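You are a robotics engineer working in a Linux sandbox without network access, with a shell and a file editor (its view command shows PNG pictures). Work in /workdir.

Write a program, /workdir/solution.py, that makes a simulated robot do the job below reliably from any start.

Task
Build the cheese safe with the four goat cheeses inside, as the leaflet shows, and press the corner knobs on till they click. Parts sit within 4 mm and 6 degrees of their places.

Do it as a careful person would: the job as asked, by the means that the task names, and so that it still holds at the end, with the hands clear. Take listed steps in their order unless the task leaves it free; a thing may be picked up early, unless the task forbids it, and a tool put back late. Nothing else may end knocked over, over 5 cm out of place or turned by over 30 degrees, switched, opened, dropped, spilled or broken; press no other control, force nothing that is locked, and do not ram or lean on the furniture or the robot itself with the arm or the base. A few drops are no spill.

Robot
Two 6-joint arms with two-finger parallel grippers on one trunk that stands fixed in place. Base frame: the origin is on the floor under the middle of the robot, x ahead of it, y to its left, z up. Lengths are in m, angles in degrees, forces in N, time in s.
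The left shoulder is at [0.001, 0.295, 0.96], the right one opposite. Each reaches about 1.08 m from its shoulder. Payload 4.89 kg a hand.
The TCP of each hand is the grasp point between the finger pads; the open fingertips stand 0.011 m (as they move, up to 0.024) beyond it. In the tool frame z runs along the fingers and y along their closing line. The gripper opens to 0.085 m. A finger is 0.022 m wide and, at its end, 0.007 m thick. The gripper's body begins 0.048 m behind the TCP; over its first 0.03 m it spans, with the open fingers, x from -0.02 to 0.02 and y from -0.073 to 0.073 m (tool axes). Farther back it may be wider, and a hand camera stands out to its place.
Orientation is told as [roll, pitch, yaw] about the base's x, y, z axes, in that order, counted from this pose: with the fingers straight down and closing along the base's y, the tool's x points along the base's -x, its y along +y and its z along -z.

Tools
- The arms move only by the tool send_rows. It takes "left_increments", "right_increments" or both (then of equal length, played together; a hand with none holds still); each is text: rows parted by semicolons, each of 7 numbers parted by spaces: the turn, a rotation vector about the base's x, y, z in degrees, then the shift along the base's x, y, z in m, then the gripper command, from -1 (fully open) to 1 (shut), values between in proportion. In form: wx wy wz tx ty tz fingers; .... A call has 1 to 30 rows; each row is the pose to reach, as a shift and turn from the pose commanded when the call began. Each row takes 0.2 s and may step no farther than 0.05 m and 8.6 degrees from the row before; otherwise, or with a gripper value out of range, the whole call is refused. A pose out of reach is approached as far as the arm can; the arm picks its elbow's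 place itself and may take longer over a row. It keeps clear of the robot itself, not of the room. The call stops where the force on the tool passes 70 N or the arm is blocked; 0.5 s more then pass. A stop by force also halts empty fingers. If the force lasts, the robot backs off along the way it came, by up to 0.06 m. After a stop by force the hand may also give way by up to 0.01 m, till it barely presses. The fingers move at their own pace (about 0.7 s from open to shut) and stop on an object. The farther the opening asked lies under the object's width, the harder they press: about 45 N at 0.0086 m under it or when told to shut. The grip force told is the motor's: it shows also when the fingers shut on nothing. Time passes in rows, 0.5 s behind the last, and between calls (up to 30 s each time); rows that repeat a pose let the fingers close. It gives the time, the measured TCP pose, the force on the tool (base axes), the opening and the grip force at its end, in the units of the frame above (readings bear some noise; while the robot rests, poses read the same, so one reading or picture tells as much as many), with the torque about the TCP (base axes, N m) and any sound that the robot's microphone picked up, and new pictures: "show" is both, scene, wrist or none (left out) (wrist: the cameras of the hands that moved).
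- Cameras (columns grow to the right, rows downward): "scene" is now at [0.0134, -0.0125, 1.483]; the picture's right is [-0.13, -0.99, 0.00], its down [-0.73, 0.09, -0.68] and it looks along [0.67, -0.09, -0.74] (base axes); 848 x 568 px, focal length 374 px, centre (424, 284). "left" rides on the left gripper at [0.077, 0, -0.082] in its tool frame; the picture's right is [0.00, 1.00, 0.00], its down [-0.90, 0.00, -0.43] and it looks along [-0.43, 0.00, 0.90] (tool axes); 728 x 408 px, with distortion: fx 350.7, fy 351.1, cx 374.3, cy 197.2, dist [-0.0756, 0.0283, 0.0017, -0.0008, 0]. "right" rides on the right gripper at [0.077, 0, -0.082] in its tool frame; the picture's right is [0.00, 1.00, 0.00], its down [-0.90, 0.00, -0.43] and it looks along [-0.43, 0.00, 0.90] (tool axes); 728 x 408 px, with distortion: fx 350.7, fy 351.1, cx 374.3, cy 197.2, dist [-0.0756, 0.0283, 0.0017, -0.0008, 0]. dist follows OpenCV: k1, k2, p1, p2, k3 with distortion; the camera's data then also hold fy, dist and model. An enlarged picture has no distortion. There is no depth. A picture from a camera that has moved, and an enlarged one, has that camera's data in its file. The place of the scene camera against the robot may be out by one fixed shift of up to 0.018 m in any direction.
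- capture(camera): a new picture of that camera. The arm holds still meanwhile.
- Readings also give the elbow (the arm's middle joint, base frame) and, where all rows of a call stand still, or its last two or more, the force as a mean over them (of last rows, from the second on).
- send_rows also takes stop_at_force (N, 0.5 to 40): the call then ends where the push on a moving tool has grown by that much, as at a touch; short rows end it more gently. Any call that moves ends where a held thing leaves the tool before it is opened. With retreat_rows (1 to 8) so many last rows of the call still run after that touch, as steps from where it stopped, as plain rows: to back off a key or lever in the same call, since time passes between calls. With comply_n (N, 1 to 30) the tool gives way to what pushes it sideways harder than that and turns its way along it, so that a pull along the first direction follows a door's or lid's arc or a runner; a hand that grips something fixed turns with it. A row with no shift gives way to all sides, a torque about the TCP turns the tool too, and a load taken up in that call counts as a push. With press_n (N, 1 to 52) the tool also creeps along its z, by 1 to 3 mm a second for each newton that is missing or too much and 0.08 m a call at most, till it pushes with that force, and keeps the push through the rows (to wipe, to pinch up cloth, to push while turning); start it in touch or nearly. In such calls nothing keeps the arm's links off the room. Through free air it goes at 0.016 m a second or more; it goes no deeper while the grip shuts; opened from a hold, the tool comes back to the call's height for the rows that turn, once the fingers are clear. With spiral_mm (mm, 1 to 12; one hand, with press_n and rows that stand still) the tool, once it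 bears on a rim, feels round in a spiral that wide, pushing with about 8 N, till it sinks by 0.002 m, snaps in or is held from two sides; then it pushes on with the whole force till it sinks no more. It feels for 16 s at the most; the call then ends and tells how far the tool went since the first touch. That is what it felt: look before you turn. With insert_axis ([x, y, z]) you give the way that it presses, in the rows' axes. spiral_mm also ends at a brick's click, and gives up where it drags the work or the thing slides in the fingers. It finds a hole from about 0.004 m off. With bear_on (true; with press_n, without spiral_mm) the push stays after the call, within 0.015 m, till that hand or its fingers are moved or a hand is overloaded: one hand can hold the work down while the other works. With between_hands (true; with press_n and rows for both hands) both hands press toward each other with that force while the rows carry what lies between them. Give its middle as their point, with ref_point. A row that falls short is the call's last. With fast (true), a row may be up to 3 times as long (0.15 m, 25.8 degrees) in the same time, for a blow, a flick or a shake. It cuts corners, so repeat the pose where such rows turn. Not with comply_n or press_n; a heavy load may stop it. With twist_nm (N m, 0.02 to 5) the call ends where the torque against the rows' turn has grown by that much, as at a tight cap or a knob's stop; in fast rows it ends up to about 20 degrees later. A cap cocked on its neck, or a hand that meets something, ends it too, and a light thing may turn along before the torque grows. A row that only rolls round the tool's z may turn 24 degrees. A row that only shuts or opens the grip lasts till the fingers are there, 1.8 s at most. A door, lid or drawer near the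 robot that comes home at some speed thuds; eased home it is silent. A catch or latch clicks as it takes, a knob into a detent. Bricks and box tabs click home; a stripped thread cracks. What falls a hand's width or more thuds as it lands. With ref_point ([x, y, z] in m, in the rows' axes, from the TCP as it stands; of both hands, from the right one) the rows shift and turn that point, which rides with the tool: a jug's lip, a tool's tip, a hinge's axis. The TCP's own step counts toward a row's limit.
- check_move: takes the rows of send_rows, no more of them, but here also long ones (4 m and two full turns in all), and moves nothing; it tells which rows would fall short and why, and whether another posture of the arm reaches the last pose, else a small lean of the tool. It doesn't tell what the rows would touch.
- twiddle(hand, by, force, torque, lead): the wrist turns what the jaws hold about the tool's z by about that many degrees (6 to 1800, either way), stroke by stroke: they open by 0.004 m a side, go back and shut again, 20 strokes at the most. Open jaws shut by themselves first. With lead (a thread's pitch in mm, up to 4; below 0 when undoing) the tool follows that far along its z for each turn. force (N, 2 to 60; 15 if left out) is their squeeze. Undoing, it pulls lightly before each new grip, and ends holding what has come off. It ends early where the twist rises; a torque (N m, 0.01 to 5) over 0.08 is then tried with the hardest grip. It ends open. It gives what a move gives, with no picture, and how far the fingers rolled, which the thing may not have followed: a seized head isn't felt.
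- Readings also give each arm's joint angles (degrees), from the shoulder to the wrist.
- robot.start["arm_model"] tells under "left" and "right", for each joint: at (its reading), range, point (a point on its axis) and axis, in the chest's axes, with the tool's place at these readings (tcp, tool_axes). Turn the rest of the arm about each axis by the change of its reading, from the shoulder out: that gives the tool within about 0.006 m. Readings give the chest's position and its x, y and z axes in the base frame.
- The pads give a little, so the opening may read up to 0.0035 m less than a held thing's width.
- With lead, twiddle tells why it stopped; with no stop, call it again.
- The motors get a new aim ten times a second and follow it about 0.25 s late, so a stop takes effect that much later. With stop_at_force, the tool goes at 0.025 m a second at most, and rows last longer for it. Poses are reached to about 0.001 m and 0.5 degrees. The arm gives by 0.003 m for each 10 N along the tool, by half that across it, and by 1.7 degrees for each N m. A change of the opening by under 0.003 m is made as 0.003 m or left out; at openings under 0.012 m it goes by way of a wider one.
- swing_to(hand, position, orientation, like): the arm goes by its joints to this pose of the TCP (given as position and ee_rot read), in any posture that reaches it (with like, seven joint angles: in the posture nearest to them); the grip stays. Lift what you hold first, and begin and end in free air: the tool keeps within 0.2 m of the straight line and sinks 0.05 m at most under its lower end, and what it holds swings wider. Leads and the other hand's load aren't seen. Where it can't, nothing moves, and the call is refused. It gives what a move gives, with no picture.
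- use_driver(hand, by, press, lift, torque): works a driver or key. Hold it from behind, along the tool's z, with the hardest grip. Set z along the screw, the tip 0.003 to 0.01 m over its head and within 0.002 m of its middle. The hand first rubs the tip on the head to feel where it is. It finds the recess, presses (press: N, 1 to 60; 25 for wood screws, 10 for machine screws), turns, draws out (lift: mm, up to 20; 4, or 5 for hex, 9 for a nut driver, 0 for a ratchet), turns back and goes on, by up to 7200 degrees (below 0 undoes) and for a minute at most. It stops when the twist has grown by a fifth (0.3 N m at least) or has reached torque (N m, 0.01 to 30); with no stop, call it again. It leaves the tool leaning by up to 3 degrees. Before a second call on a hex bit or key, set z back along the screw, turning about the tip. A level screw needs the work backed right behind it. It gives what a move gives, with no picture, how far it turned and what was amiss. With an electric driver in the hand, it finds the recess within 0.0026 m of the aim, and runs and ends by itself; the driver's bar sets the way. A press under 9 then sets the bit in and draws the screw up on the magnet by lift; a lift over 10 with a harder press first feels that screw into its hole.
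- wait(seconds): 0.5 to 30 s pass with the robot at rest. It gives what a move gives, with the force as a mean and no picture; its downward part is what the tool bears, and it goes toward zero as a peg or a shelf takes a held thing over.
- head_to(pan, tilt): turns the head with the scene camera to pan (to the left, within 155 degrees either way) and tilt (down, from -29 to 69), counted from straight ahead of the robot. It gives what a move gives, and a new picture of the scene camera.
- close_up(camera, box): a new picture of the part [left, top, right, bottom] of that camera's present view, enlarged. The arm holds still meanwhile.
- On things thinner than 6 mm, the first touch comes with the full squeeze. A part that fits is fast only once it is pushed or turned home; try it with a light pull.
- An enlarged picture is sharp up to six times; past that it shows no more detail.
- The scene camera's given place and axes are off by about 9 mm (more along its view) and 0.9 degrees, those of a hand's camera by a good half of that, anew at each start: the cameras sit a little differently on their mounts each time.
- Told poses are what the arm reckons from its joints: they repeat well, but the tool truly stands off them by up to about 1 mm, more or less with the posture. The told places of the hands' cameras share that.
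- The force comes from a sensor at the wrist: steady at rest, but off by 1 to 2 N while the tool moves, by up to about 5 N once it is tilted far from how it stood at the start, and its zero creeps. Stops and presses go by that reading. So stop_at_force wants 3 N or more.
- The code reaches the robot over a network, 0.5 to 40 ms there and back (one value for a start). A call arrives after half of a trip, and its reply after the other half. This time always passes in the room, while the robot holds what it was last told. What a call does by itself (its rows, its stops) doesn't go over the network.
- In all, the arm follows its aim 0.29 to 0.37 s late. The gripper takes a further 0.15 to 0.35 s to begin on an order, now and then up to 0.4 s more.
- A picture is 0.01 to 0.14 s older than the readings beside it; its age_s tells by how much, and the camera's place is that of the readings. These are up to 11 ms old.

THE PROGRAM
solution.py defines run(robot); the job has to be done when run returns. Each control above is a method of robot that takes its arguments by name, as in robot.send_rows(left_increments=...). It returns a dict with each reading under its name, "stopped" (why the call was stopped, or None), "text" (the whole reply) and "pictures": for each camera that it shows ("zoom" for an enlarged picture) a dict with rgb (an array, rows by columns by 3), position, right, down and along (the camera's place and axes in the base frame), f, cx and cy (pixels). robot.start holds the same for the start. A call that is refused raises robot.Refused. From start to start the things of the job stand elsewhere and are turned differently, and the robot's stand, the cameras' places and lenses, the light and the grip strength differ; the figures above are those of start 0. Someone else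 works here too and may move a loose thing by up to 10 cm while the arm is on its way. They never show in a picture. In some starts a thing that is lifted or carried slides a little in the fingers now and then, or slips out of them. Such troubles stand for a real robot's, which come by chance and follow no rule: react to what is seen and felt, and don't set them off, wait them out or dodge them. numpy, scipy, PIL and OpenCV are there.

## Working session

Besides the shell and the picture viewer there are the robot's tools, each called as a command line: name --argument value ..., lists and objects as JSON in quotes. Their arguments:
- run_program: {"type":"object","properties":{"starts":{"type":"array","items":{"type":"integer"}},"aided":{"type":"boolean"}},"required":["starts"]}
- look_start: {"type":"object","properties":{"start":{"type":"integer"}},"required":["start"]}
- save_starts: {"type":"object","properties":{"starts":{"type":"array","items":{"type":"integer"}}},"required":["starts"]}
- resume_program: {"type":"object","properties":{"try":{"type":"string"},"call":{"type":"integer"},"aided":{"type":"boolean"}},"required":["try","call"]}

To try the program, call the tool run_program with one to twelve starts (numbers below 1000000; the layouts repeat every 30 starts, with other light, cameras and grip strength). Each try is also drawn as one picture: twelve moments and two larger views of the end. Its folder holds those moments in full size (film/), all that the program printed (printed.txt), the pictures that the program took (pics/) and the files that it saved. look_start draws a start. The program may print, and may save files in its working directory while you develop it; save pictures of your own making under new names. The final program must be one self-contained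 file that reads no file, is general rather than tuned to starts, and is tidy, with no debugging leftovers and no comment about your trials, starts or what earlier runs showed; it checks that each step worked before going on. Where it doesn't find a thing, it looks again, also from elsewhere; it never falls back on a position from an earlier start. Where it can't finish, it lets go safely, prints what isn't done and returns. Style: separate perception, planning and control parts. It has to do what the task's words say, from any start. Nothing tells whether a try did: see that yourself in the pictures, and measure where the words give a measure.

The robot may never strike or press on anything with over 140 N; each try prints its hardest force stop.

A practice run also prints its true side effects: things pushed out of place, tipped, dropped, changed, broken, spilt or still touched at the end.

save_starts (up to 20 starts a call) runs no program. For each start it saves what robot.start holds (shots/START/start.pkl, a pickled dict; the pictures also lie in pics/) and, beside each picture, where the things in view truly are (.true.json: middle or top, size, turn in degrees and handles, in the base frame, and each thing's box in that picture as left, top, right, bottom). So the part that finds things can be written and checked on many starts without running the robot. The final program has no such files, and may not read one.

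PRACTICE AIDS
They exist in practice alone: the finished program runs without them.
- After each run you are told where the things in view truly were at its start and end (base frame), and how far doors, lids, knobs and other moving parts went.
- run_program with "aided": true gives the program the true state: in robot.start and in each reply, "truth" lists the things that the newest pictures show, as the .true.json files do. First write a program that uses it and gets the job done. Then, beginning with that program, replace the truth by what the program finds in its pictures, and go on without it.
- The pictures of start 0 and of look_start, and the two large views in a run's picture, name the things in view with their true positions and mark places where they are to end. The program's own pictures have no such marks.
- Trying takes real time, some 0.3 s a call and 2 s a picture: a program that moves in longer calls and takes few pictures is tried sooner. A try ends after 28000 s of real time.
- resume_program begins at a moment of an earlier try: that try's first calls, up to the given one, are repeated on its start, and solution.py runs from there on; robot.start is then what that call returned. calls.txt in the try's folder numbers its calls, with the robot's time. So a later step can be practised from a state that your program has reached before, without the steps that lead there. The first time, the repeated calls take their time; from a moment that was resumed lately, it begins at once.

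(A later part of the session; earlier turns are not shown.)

View /workdir/view/a.png

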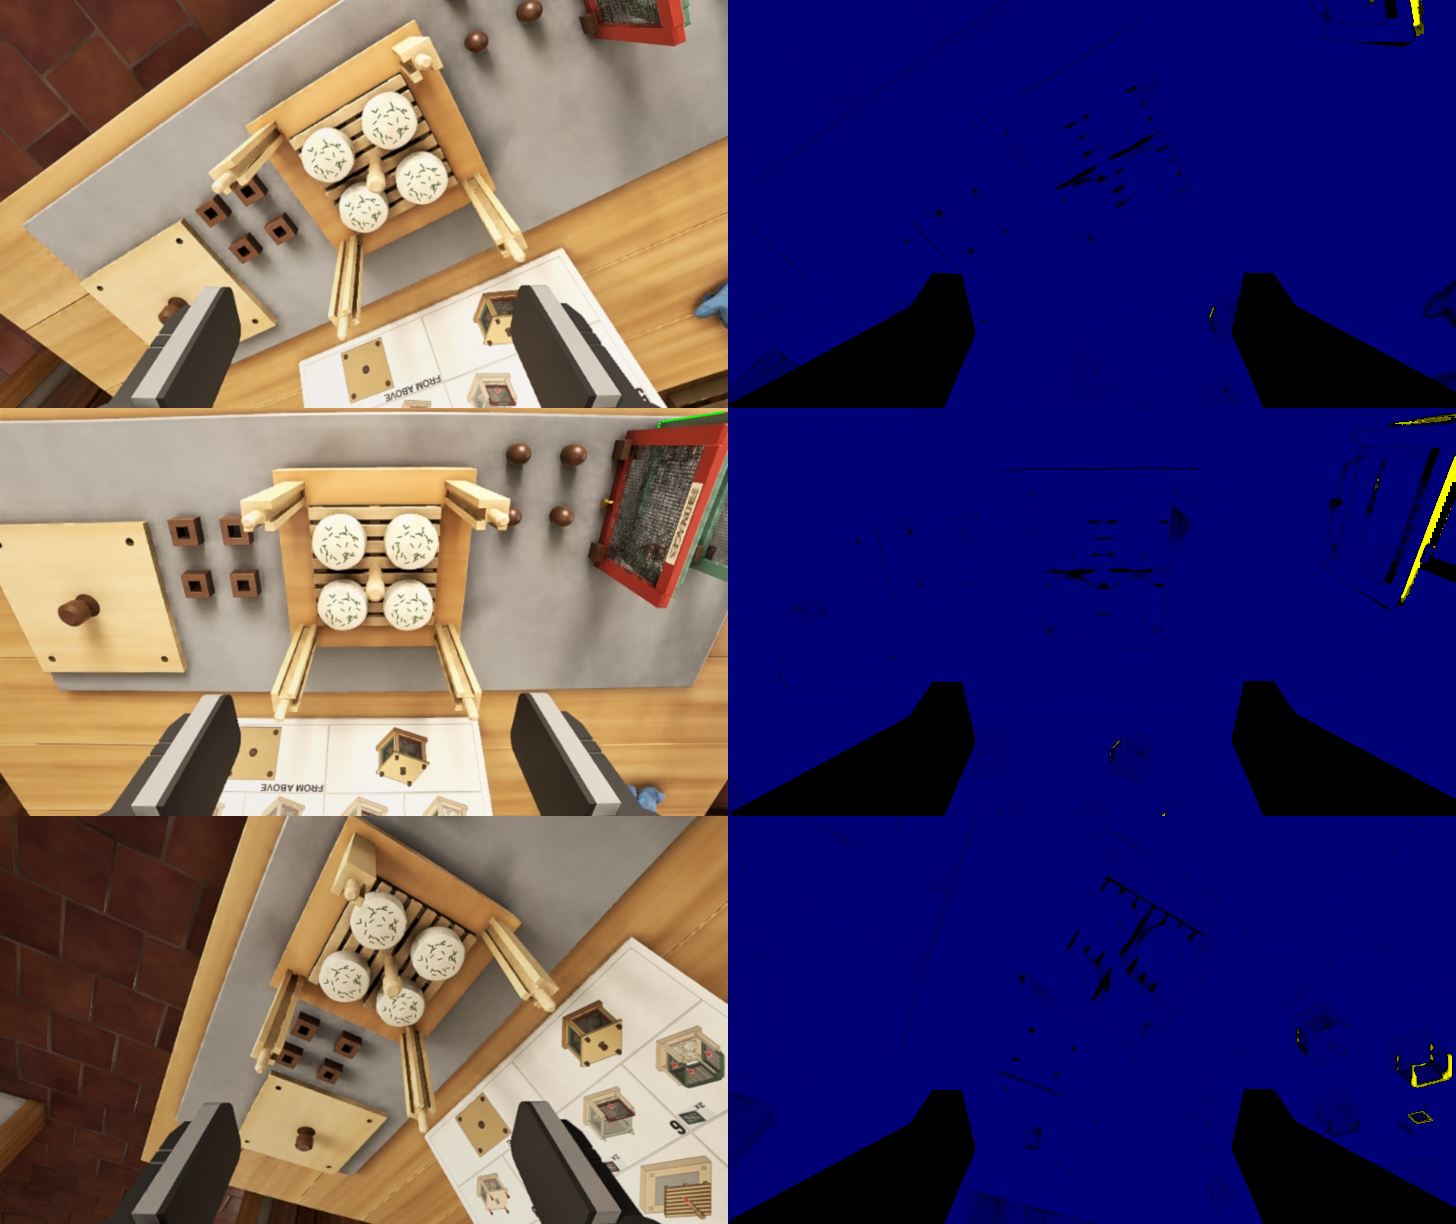

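```bash
cd /workdir; wc -l src/*.py; cat src/00_head.py src/10_geom.py src/20_kit.py
```

```text
    22 src/00_head.py
   211 src/10_geom.py
   236 src/20_kit.py
   351 src/30_view.py
   169 src/35_find.py
   114 src/36_stray.py
   205 src/38_world.py
   353 src/40_plan.py
   120 src/50_arm.py
   330 src/60_build.py
  2111 total
"""Builds the cheese safe of the leaflet with the right arm.

The program has four parts: geometry (the shapes of the kit and of the hand), perception (finding
and measuring things in pictures), planning (grasps and collision-free paths) and control (moving
the arm and carrying out the leaflet's steps). Lengths are in metres, angles in degrees, forces in
newtons; a pose is a 4 x 4 matrix in the base frame unless its name says otherwise.
"""

import collections
import copy
import functools
import itertools
import re
from dataclasses import dataclass

import cv2
import numpy as np
from scipy import ndimage
from scipy.optimize import linear_sum_assignment
from scipy.spatial import ConvexHull
from scipy.spatial.transform import Rotation

# ======================================================================================
# Geometry
# ======================================================================================

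X, Y, Z = np.eye(3)


def unit(vector):
    return vector / np.maximum(np.linalg.norm(vector, axis=-1, keepdims=True), 1e-12)


def frame(rotation, position):
    result = np.eye(4)
    result[:3, :3] = rotation
    result[:3, 3] = position
    return result


def shift(vector):
    return frame(np.eye(3), vector)


def turn(rotation_vector):
    return frame(Rotation.from_rotvec(rotation_vector, degrees=True).as_matrix(), (0, 0, 0))


def inverse(pose):
    return frame(pose[:3, :3].T, -pose[:3, :3].T @ pose[:3, 3])


def apply(pose, points):
    return np.asarray(points) @ pose[:3, :3].T + pose[:3, 3]


def difference(start, end):
    """The turn and the shift, both about the base's axes, that lead from one pose to another."""
    rotation = Rotation.from_matrix(end[:3, :3] @ start[:3, :3].T)
    return rotation.as_rotvec(degrees=True), end[:3, 3] - start[:3, 3]


def displaced(pose, rotation_vector, vector):
    return frame(turn(rotation_vector)[:3, :3] @ pose[:3, :3], pose[:3, 3] + vector)


def yaw_of(pose):
    return np.degrees(np.arctan2(pose[1, 0], pose[0, 0]))


def levelled(pose):
    return shift(pose[:3, 3]) @ turn(yaw_of(pose) * Z)


def distance(first, second):
    return np.linalg.norm(first[:3, 3] - second[:3, 3])


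def angle_between(first, second):
    return np.degrees(np.arccos(np.clip(unit(first) @ unit(second), -1, 1)))


def turn_between(first, second):
    return np.linalg.norm(difference(first, second)[0])


def tilt_of(pose):
    return angle_between(pose[:3, 2], Z)


def about(point, rotation_vector):
    return shift(point) @ turn(rotation_vector) @ shift(-np.asarray(point))


class Solid:
    """The convex hull of some points."""

    def __init__(self, points):
        hull = ConvexHull(points)
        self.corners = hull.points[hull.vertices]
        self.triangles = hull.points[hull.simplices]
        self.planes = np.unique(hull.equations.round(7), axis=0)
        self.centre = self.corners.mean(axis=0)
        self.radius = np.linalg.norm(self.corners - self.centre, axis=1).max()
        normals = hull.equations[:, :3]
        self.edges = np.array([
            [*hull.points[np.delete(hull.simplices[face], corner)], normals[face], normals[other]]
            for face in range(len(normals)) for corner, other in enumerate(hull.neighbors[face])
            if other > face and normals[face] @ normals[other] < 0.9999])

    def gap(self, points):
        """How far points lie outside (a lower bound; negative inside)."""
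        return (points @ self.planes[:, :3].T + self.planes[:, 3]).max(axis=-1)

    def hides(self, points, eye, inset):
        """Whether the solid, shrunk by inset, stands between each point and the eye."""
        height = points @ self.planes[:, :3].T + self.planes[:, 3] + inset
        rate = (eye - points) @ self.planes[:, :3].T
        crossing = -height / np.where(np.abs(rate) < 1e-12, 1e-12, rate)
        enter = np.where(rate < 0, crossing, 0).max(axis=1).clip(0)
        return enter < np.where(rate >= 0, crossing, 1).min(axis=1).clip(max=1)


def box(xs, ys, zs):
    return Solid(list(itertools.product(xs, ys, zs)))


def block(half_x, half_y, bottom, top):
    return box((-half_x, half_x), (-half_y, half_y), (bottom, top))


def circle(radius, height, centre=(0, 0), sides=32):
    angles = np.arange(sides) * 2 * np.pi / sides
    return np.c_[centre[0] + radius * np.cos(angles), centre[1] + radius * np.sin(angles),
                 np.full(sides, height)]


def square(half, height, centre=(0, 0)):
    return np.array([[centre[0] + a * half, centre[1] + b * half, height]
                     for a, b in ((1, 1), (-1, 1), (-1, -1), (1, -1))])


def turned_solid(*profile, sides=32):
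    """A convex solid of revolution from (radius, height) pairs."""
    return Solid(np.vstack([circle(radius, height, sides=sides) for radius, height in profile]))


def peg(radius, bottom, top):
    return turned_solid((radius, bottom), (radius, top), sides=16)


class Shape:
    """A union of solids, with marks (closed lines) on faces that look up."""

    PIECE = 0.002

    def __init__(self, solids, marks=()):
        self.solids = solids
        self.marks = marks
        self.corners = np.vstack([solid.corners for solid in solids])
        self.centre = (self.corners.min(axis=0) + self.corners.max(axis=0)) / 2
        self.radius = np.linalg.norm(self.corners - self.centre, axis=1).max()

    def gap(self, points):
        return np.min([solid.gap(points) for solid in self.solids], axis=0)

    def moved(self, pose):
        return Shape([Solid(apply(pose, solid.corners)) for solid in self.solids],
                     [apply(pose, mark) for mark in self.marks])

    def __add__(self, other):
        return Shape([*self.solids, *other.solids], [*self.marks, *other.marks])

    def skin(self):
        """Points all over the surface, corners first; the larger a solid, the wider apart."""
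        points = []
        for solid in self.solids:
            pitch = np.clip(solid.radius / 3, 0.006, 0.014)
            shares = np.linspace(0, 1, int(4 * solid.radius / pitch) + 2)
            weights = np.array([[a, b, 1 - a - b] for a in shares for b in shares if a + b < 1.0001])
            cloud = np.vstack([solid.corners, (weights @ solid.triangles).reshape(-1, 3)])
            first = np.unique(np.round(cloud / pitch), axis=0, return_index=True)[1]
            points.append(cloud[np.union1d(first, np.arange(len(solid.corners)))])
        return np.vstack(points)

    def core(self):
        """Some points that lie evenly spread in the shape."""
        points = np.random.default_rng(0).uniform(self.corners.min(axis=0), self.corners.max(axis=0), (4000, 3))
        return points[self.gap(points) < -0.001][:80]

    def _cut(self, edges):
        pieces = []
        for start, end, first, second in edges:
            count = int(np.ceil(np.linalg.norm(end - start) / self.PIECE))
            knots = np.linspace(start, end, count + 1)
            pieces += [[a, b, first, second] for a, b in zip(knots, knots[1:])]
        return np.array(pieces).reshape(-1, 4, 3)

    def pieces(self):
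        """Short pieces of the union's edges and marks: two ends and two face normals each."""
        pieces = self._cut(np.vstack([solid.edges for solid in self.solids]))
        middle, first, second = pieces[:, :2].mean(axis=1), pieces[:, 2], pieces[:, 3]
        beside = [self.gap(middle + 1e-4 * unit(way)) < 0
                  for way in (first - 0.5 * second, second - 0.5 * first, first + second)]
        real = (beside[0] == beside[1]) & ~beside[2]
        lines = [[a, b, Z, Z] for mark in self.marks for a, b in zip(mark, np.roll(mark, 1, axis=0))]
        return np.vstack([pieces[real], self._cut(lines)])

    def sharp(self):
        cosine = np.einsum("ij,ij->i", self.pieces[:, 2], self.pieces[:, 3])
        return (cosine < 0.8) | (cosine > 0.99999)

    def outline(self, eye):
        """The ends of the pieces that show as lines from the eye, given in the shape's frame."""
        facing = np.einsum("ij,ikj->ik", eye - self.pieces[:, 0], self.pieces[:, 2:]) > 0
        shown = (facing[:, 0] != facing[:, 1]) | (facing[:, 0] & self.sharp)
        return self.pieces[shown, 0], self.pieces[shown, 1]

    def hides(self, points, eye, inset):
        hidden = np.zeros(len(points), bool)
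        sight = unit(points - eye)
        for solid in self.solids:
            toward = solid.centre - eye
            near = (toward @ toward - (sight @ toward) ** 2 < (solid.radius - inset) ** 2) & ~hidden
            if near.any():
                hidden[near] = solid.hides(points[near], eye, inset)
        return hidden


@dataclass(frozen=True)
class Hold:
    """How the fingers take a part. Heights count from the part's underside."""

    height: float   # middle of the stretch that the pads close on
    depth: float    # how far the fingertips reach past that
    lowest: float   # no fingertip goes lower
    width: float    # the part's width between the pads
    opening: float  # the opening to come and go with
    step: float     # degrees between the directions in which the fingers may close
    leans: tuple    # how far the fingers may lean about that line, toward the camera's side and from it
    squeeze: float = None  # the grip force for a soft part; others get the full grip


@dataclass(frozen=True)
class Catch:
    """How the fingers can take a part that has fallen."""

    places: tuple        # poses on the part; the fingers come down their z and close along their y
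    leans: tuple         # how far the fingers may lean about that y
    depths: tuple        # how far the fingertips may reach past a place, the best first
    skews: tuple = (0,)  # how far the pads may slant to the faces until the part is lifted


@dataclass(frozen=True, eq=False)
class Kind:
    """A sort of part. Its frame lies in the middle of its underside, with z up."""

    name: str
    shape: Shape         # as the cameras see it
    body: Shape          # a simpler form, to keep clear of
    contrasts: tuple     # (upright solid, height, tone): how a section stands out from around it
    symmetry: float      # it is the same after this turn; 0 if it is round
    slots: tuple = ()    # its places in the safe, in the floor's frame
    hold: Hold = None
    catch: Catch = None
    lookalike: float = 0  # it looks much the same after this turn
    echoes: tuple = ()   # and after these shifts
    flips: tuple = ()    # and from afar, once it has fallen, after these turns about its middle
    clear: float = 0.65  # with less of its outline on edges than this, it may have fallen over
    gauze: Shape = None
    stand: Shape = None  # what props it up on the board
    travel: float = 0    # the way from where it can first touch the safe to its place
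    force: float = 4     # the push with which it is put in
    press: float = 18    # the push that takes it home where it sticks
    aside: float = 0     # how far off its place it is held for the camera to see past it

    @property
    def half_width(self):
        return np.abs(self.body.corners[:, :2]).max()

    @property
    def height(self):
        return self.body.corners[:, 2].max()


LIGHTER, BROWNER = (0.12, 0, 0), (-0.3, 0.25, -0.25)
YELLOWER, GREYER = (0, 0.1, 0), (0, -0.1, 0)
GREENER, REDDER = (0, 0, 0.15), (0, 0, -0.5)

CORNERS = ((-1, -1), (1, -1), (1, 1), (-1, 1))
POST_PITCH = 0.075
FLOOR_TOP, SLATE_TOP, RACK_TOP, WALL_TOP, ROOF_TOP, PIN_TOP = 0.03, 0.0305, 0.0415, 0.147, 0.157, 0.168


def on_each_side(offset):
    """A place at the front of the safe, and the same at its right, back and left."""
    return tuple(turn(angle * Z) @ shift(offset) for angle in (0, 90, 180, 270))


def in_each_corner(pitch, height):
    return tuple(shift((a * pitch, b * pitch, height)) for a, b in CORNERS)


def spun(heights, step):
    return tuple(shift(height * Z) @ turn(spin * Z) for height in heights for spin in range(0, 360, step))


def either_way(least, most):
    return tuple(lean for lean in range(-most, most + 1, 15) if abs(lean) >= least)


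def describe_floor():
    plate, slate = block(0.095, 0.095, 0, FLOOR_TOP), block(0.063, 0.063, FLOOR_TOP, SLATE_TOP)
    holes = [square(0.0061, FLOOR_TOP, (a * POST_PITCH, b * POST_PITCH)) for a, b in CORNERS]
    return Kind("floor", Shape([plate], [square(0.063, SLATE_TOP), *holes]), Shape([plate]),
                ((plate, FLOOR_TOP, YELLOWER), (slate, SLATE_TOP, GREYER)), symmetry=90)


def describe_rack():
    slats = [box((-0.062, 0.062), (y - 0.0055, y + 0.0055), (0.007, 0.011))
             for y in np.linspace(-0.0565, 0.0565, 8)]
    handle = [turned_solid((0.006, 0.011), (0.006, 0.05)),
              turned_solid((0.006, 0.05), (0.008, 0.057), (0.008, 0.0666), (0.004, 0.069))]
    grate = block(0.062, 0.062, 0, 0.011)
    return Kind("rack", Shape(slats + handle), Shape([grate, peg(0.008, 0.011, 0.069)]),
                ((grate, 0.011, YELLOWER),), symmetry=180, lookalike=90, slots=(shift(SLATE_TOP * Z),),
                echoes=(0.016 * Y, -0.016 * Y), flips=(90 * Z,),
                hold=Hold(0.062, 0.012, 0.02, 0.016, 0.04, 15, (-30, 30)),
                catch=Catch(spun((0.061,), 15), either_way(0, 90), (0.01,)))


def describe_cheese():
    wheel = turned_solid((0.0232, 0), (0.025, 0.005), (0.025, 0.017), (0.0235, 0.0213), (0.0231, 0.0218),
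                         (0.0225, 0.022))
    return Kind("cheese", Shape([wheel]), Shape([peg(0.025, 0, 0.022)]), ((wheel, 0.018, LIGHTER),),
                symmetry=0, slots=in_each_corner(0.033, RACK_TOP), force=3, clear=0.75, flips=(180 * X,),
                hold=Hold(0.012, 0.008, 0.004, 0.0496, 0.062, 15, (-45, 45), squeeze=6),
                catch=Catch(spun((0.011,), 15), either_way(0, 120), (0.008, 0.003)))


def describe_post():
    """The grooves face +x and +y."""
    span = (0.019, 0.136)
    column = [box((-0.01, 0.005), (-0.01, 0.005), span), box((0.005, 0.01), (-0.01, -0.004), span),
              box((-0.01, -0.004), (0.005, 0.01), span), box((0.004, 0.01), (0.004, 0.01), span)]
    tenon = Solid(np.vstack([square(0.0045, 0), square(0.006, 0.003), square(0.006, 0.019)]))
    pin = turned_solid((0.004, 0.136), (0.004, 0.154), (0.00225, 0.157))
    shaft, socket = block(0.01, 0.01, *span), block(0.015, 0.015, 0, 0.016)
    return Kind("post", Shape([*column, tenon, pin]), Shape([shaft, tenon, peg(0.004, 0.136, 0.157)]),
                ((socket, 0.004, BROWNER), (socket, 0.014, BROWNER),
                 (shaft, 0.03, LIGHTER), (shaft, 0.08, YELLOWER), (shaft, 0.134, LIGHTER)),
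                symmetry=360, lookalike=90, slots=on_each_side((-POST_PITCH, -POST_PITCH, 0.011)),
                hold=Hold(0.122, 0.013, 0.03, 0.02, 0.036, 90, (-30, 30)), flips=(180 * X,),
                catch=Catch(spun((0.034, 0.056, 0.078, 0.1, 0.122), 90), either_way(30, 150), (0.008, 0.005, 0.002)),
                stand=Shape([socket]), travel=0.019, force=8)


def describe_panel(name, tone, slots, symmetry, trim=()):
    """The panel runs along x, and -y is its outer side."""
    rails = [block(0.056, 0.0035, 0, 0.012), block(0.056, 0.0035, 0.105, 0.117)]
    stiles = [Solid([[side * x, face * (0.0035 - bevel), z] for face in (-1, 1)
                     for z, bevel in ((0, 0.0015), (0.003, 0), (0.114, 0), (0.117, 0.0015))
                     for x in (0.056, 0.0693 - bevel)]) for side in (-1, 1)]
    clips = [box((x - 0.01, x + 0.01), (-0.01, 0.01), (0, 0.013)) for x in (-0.05, 0.05)]
    joints = [np.array([(x, -0.003, 0.117), (x, 0.003, 0.117)]) for x in (-0.056, 0.056)]
    sheet = block(0.0693, 0.0035, 0, 0.117)
    edges = tuple(shift(0.0585 * Z) @ turn(side * Y) @ shift((along, 0, out - 0.006)) @ turn(spin * Z)
                  for side, out in ((0, 0.0585), (90, 0.0693), (180, 0.0585), (270, 0.0693))
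                  for along in (-0.04, -0.02, 0, 0.02, 0.04) for spin in (0, 180))
    return Kind(name, Shape([*rails, *stiles, *trim], joints), Shape([sheet, *trim]),
                ((sheet, 0.007, tone), (sheet, 0.112, tone), *((stile, 0.06, tone) for stile in stiles)),
                symmetry, slots, lookalike=180,
                echoes=tuple(step * 0.0045 * X for step in (-3, -2, -1, 1, 2, 3)),
                flips=(180 * X, 180 * Y, 180 * Z, 90 * Y), gauze=Shape([block(0.056, 0.0005, 0.012, 0.105)]),
                hold=Hold(0.111, 0.012, 0.03, 0.007, 0.026, 180, (-25, 25)), stand=Shape(clips),
                catch=Catch(edges, either_way(0, 45), (0.012, 0.004), (0, 18, -18, 35, -35)),
                travel=WALL_TOP - FLOOR_TOP, force=8)


def describe_roof():
    plate = block(0.095, 0.095, 0, 0.01)
    handle = [turned_solid((0.009, 0.01), (0.009, 0.02)),
              turned_solid((0.009, 0.02), (0.014, 0.024), (0.014, 0.036), (0.009, 0.04))]
    holes = [circle(0.0046, 0.01, (a * POST_PITCH, b * POST_PITCH), 16) for a, b in CORNERS]
    return Kind("roof", Shape([plate, *handle], [circle(0.015, 0.01), *holes]),
                Shape([plate, peg(0.014, 0.01, 0.04)]),
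                ((plate, 0.01, YELLOWER), (handle[1], 0.032, BROWNER)), symmetry=90,
                slots=(shift(WALL_TOP * Z),), hold=Hold(0.03, 0.01, 0.014, 0.028, 0.05, 5, (-60, -30)),
                catch=Catch(spun((0.03,), 15), either_way(0, 75), (0.01, 0.005)),
                travel=PIN_TOP - WALL_TOP, force=12, aside=0.1)


def describe_knob():
    dome = [(0.00985 * np.cos(angle), 0.012 + 0.011 * np.sin(angle))
            for angle in np.radians((0, 18, 36, 54, 72, 85))]
    cap = turned_solid((0.00985, 0), *dome)
    return Kind("knob", Shape([cap]), Shape([peg(0.01, 0, 0.023)]), ((cap, 0.011, BROWNER),),
                symmetry=0, slots=in_each_corner(POST_PITCH, ROOF_TOP),
                hold=Hold(0.008, 0.005, 0.003, 0.0197, 0.038, 15, (-25, 25)), clear=0.85,
                catch=Catch(spun((0.007,), 15), either_way(0, 120), (0.007, 0.004)),
                flips=(180 * X, *(angle * axis for angle in (45, 90, 135) for axis in circle(1, 0, sides=8))),
                travel=PIN_TOP - ROOF_TOP, force=12, press=38)


LABEL = box((-0.031, 0.031), (-0.0038, -0.003), (0.106, 0.116))
CATCH = box((-0.004, 0.004), (-0.0135, -0.003), (0.002, 0.01))
WALLS = on_each_side((0, -POST_PITCH, FLOOR_TOP))

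FLOOR = describe_floor()
RACK = describe_rack()
CHEESE = describe_cheese()
POST = describe_post()
PANEL = describe_panel("gauze panel", GREENER, WALLS[1:], 180)
FRONT = describe_panel("front panel", REDDER, WALLS[:1], 360, (LABEL, CATCH))
ROOF = describe_roof()
KNOB = describe_knob()
LEAFLET_STEPS = (RACK, CHEESE, POST, PANEL, FRONT, ROOF, KNOB)

DOWN = turn(180 * Y)
CAMERA_PLACE = np.array([0.077, 0, -0.082])
FULL_OPENING = 0.085
FINGER_HALF_WIDTH = 0.011


def fingertip(opening):
    """How far the fingertips stand beyond the tool's centre; they move on an arc."""
    return np.sqrt(0.0575 ** 2 - (opening / 2 - 0.0055) ** 2) - 0.033


def open_pads():
    """The pads of the open fingers as the hand's camera sees them: rubber and backing, with round ends."""
    tip, radius = 0.0103, 0.005
    side = [(FINGER_HALF_WIDTH, tip - 0.0375),
            *((FINGER_HALF_WIDTH - radius * (1 - np.cos(angle)), tip - radius * (1 - np.sin(angle)))
              for angle in np.radians((0, 30, 60, 90)))]
    return Shape([Solid([(a * x, b * (FULL_OPENING / 2 + y), z) for a in (-1, 1) for x, z in side for y in layer])
                  for b in (-1, 1) for layer in ((0, 0.0012), (0.0014, 0.0064))])


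@functools.lru_cache(maxsize=None)
def fingers(opening):
    """The two fingers in the tool's frame: pad, finger, inner and outer link of each."""
    tip, inner, spread = fingertip(opening), opening / 2, opening / FULL_OPENING
    knuckle_y, knuckle_z = 0.064 + 0.009 * np.sqrt(spread), -0.064 - 0.024 * spread
    pad = [(FINGER_HALF_WIDTH, inner + y, tip + z) for y in (0, 0.007) for z in (0, -0.0375)]
    finger = [(x, inner + y, tip + z) for x, y, z in (
        (0.008, 0.007, -0.008), (0.008, 0.013, -0.016), (0.0135, 0.001, -0.039), (0.0135, 0.013, -0.039),
        (0.0135, 0.031, -0.047), (0.0135, 0.031, -0.058), (0.0135, 0.001, -0.058))]
    inner_link = [(0.02, y, z) for y, z in (
        (inner + 0.003, tip - 0.04), (inner + 0.013, tip - 0.042), (inner + 0.013, tip - 0.05),
        (0.021, -0.08), (0.006, -0.08), (0.006, -0.072))]
    outer_link = [(0.022, y, z) for y, z in (
        (inner + 0.031, tip - 0.047), (knuckle_y, knuckle_z + 0.004), (knuckle_y, knuckle_z - 0.006),
        (0.03, -0.092), (0.02, -0.06))]
    return Shape([Solid([(a * x, side * y, z) for a in (-1, 1) for x, y, z in piece])
                  for side in (-1, 1) for piece in (pad, finger, inner_link, outer_link)])


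@functools.lru_cache(maxsize=None)
def hand(opening):
    """The whole hand in the tool's frame: fingers, palm, body and camera."""
    camera = apply(shift(CAMERA_PLACE) @ turn(-25.4 * Y), block(0.022, 0.026, -0.032, 0.004).corners)
    return fingers(opening) + Shape([block(0.022, 0.04, -0.08, -0.048), peg(0.04, -0.15, -0.075), Solid(camera)])
```

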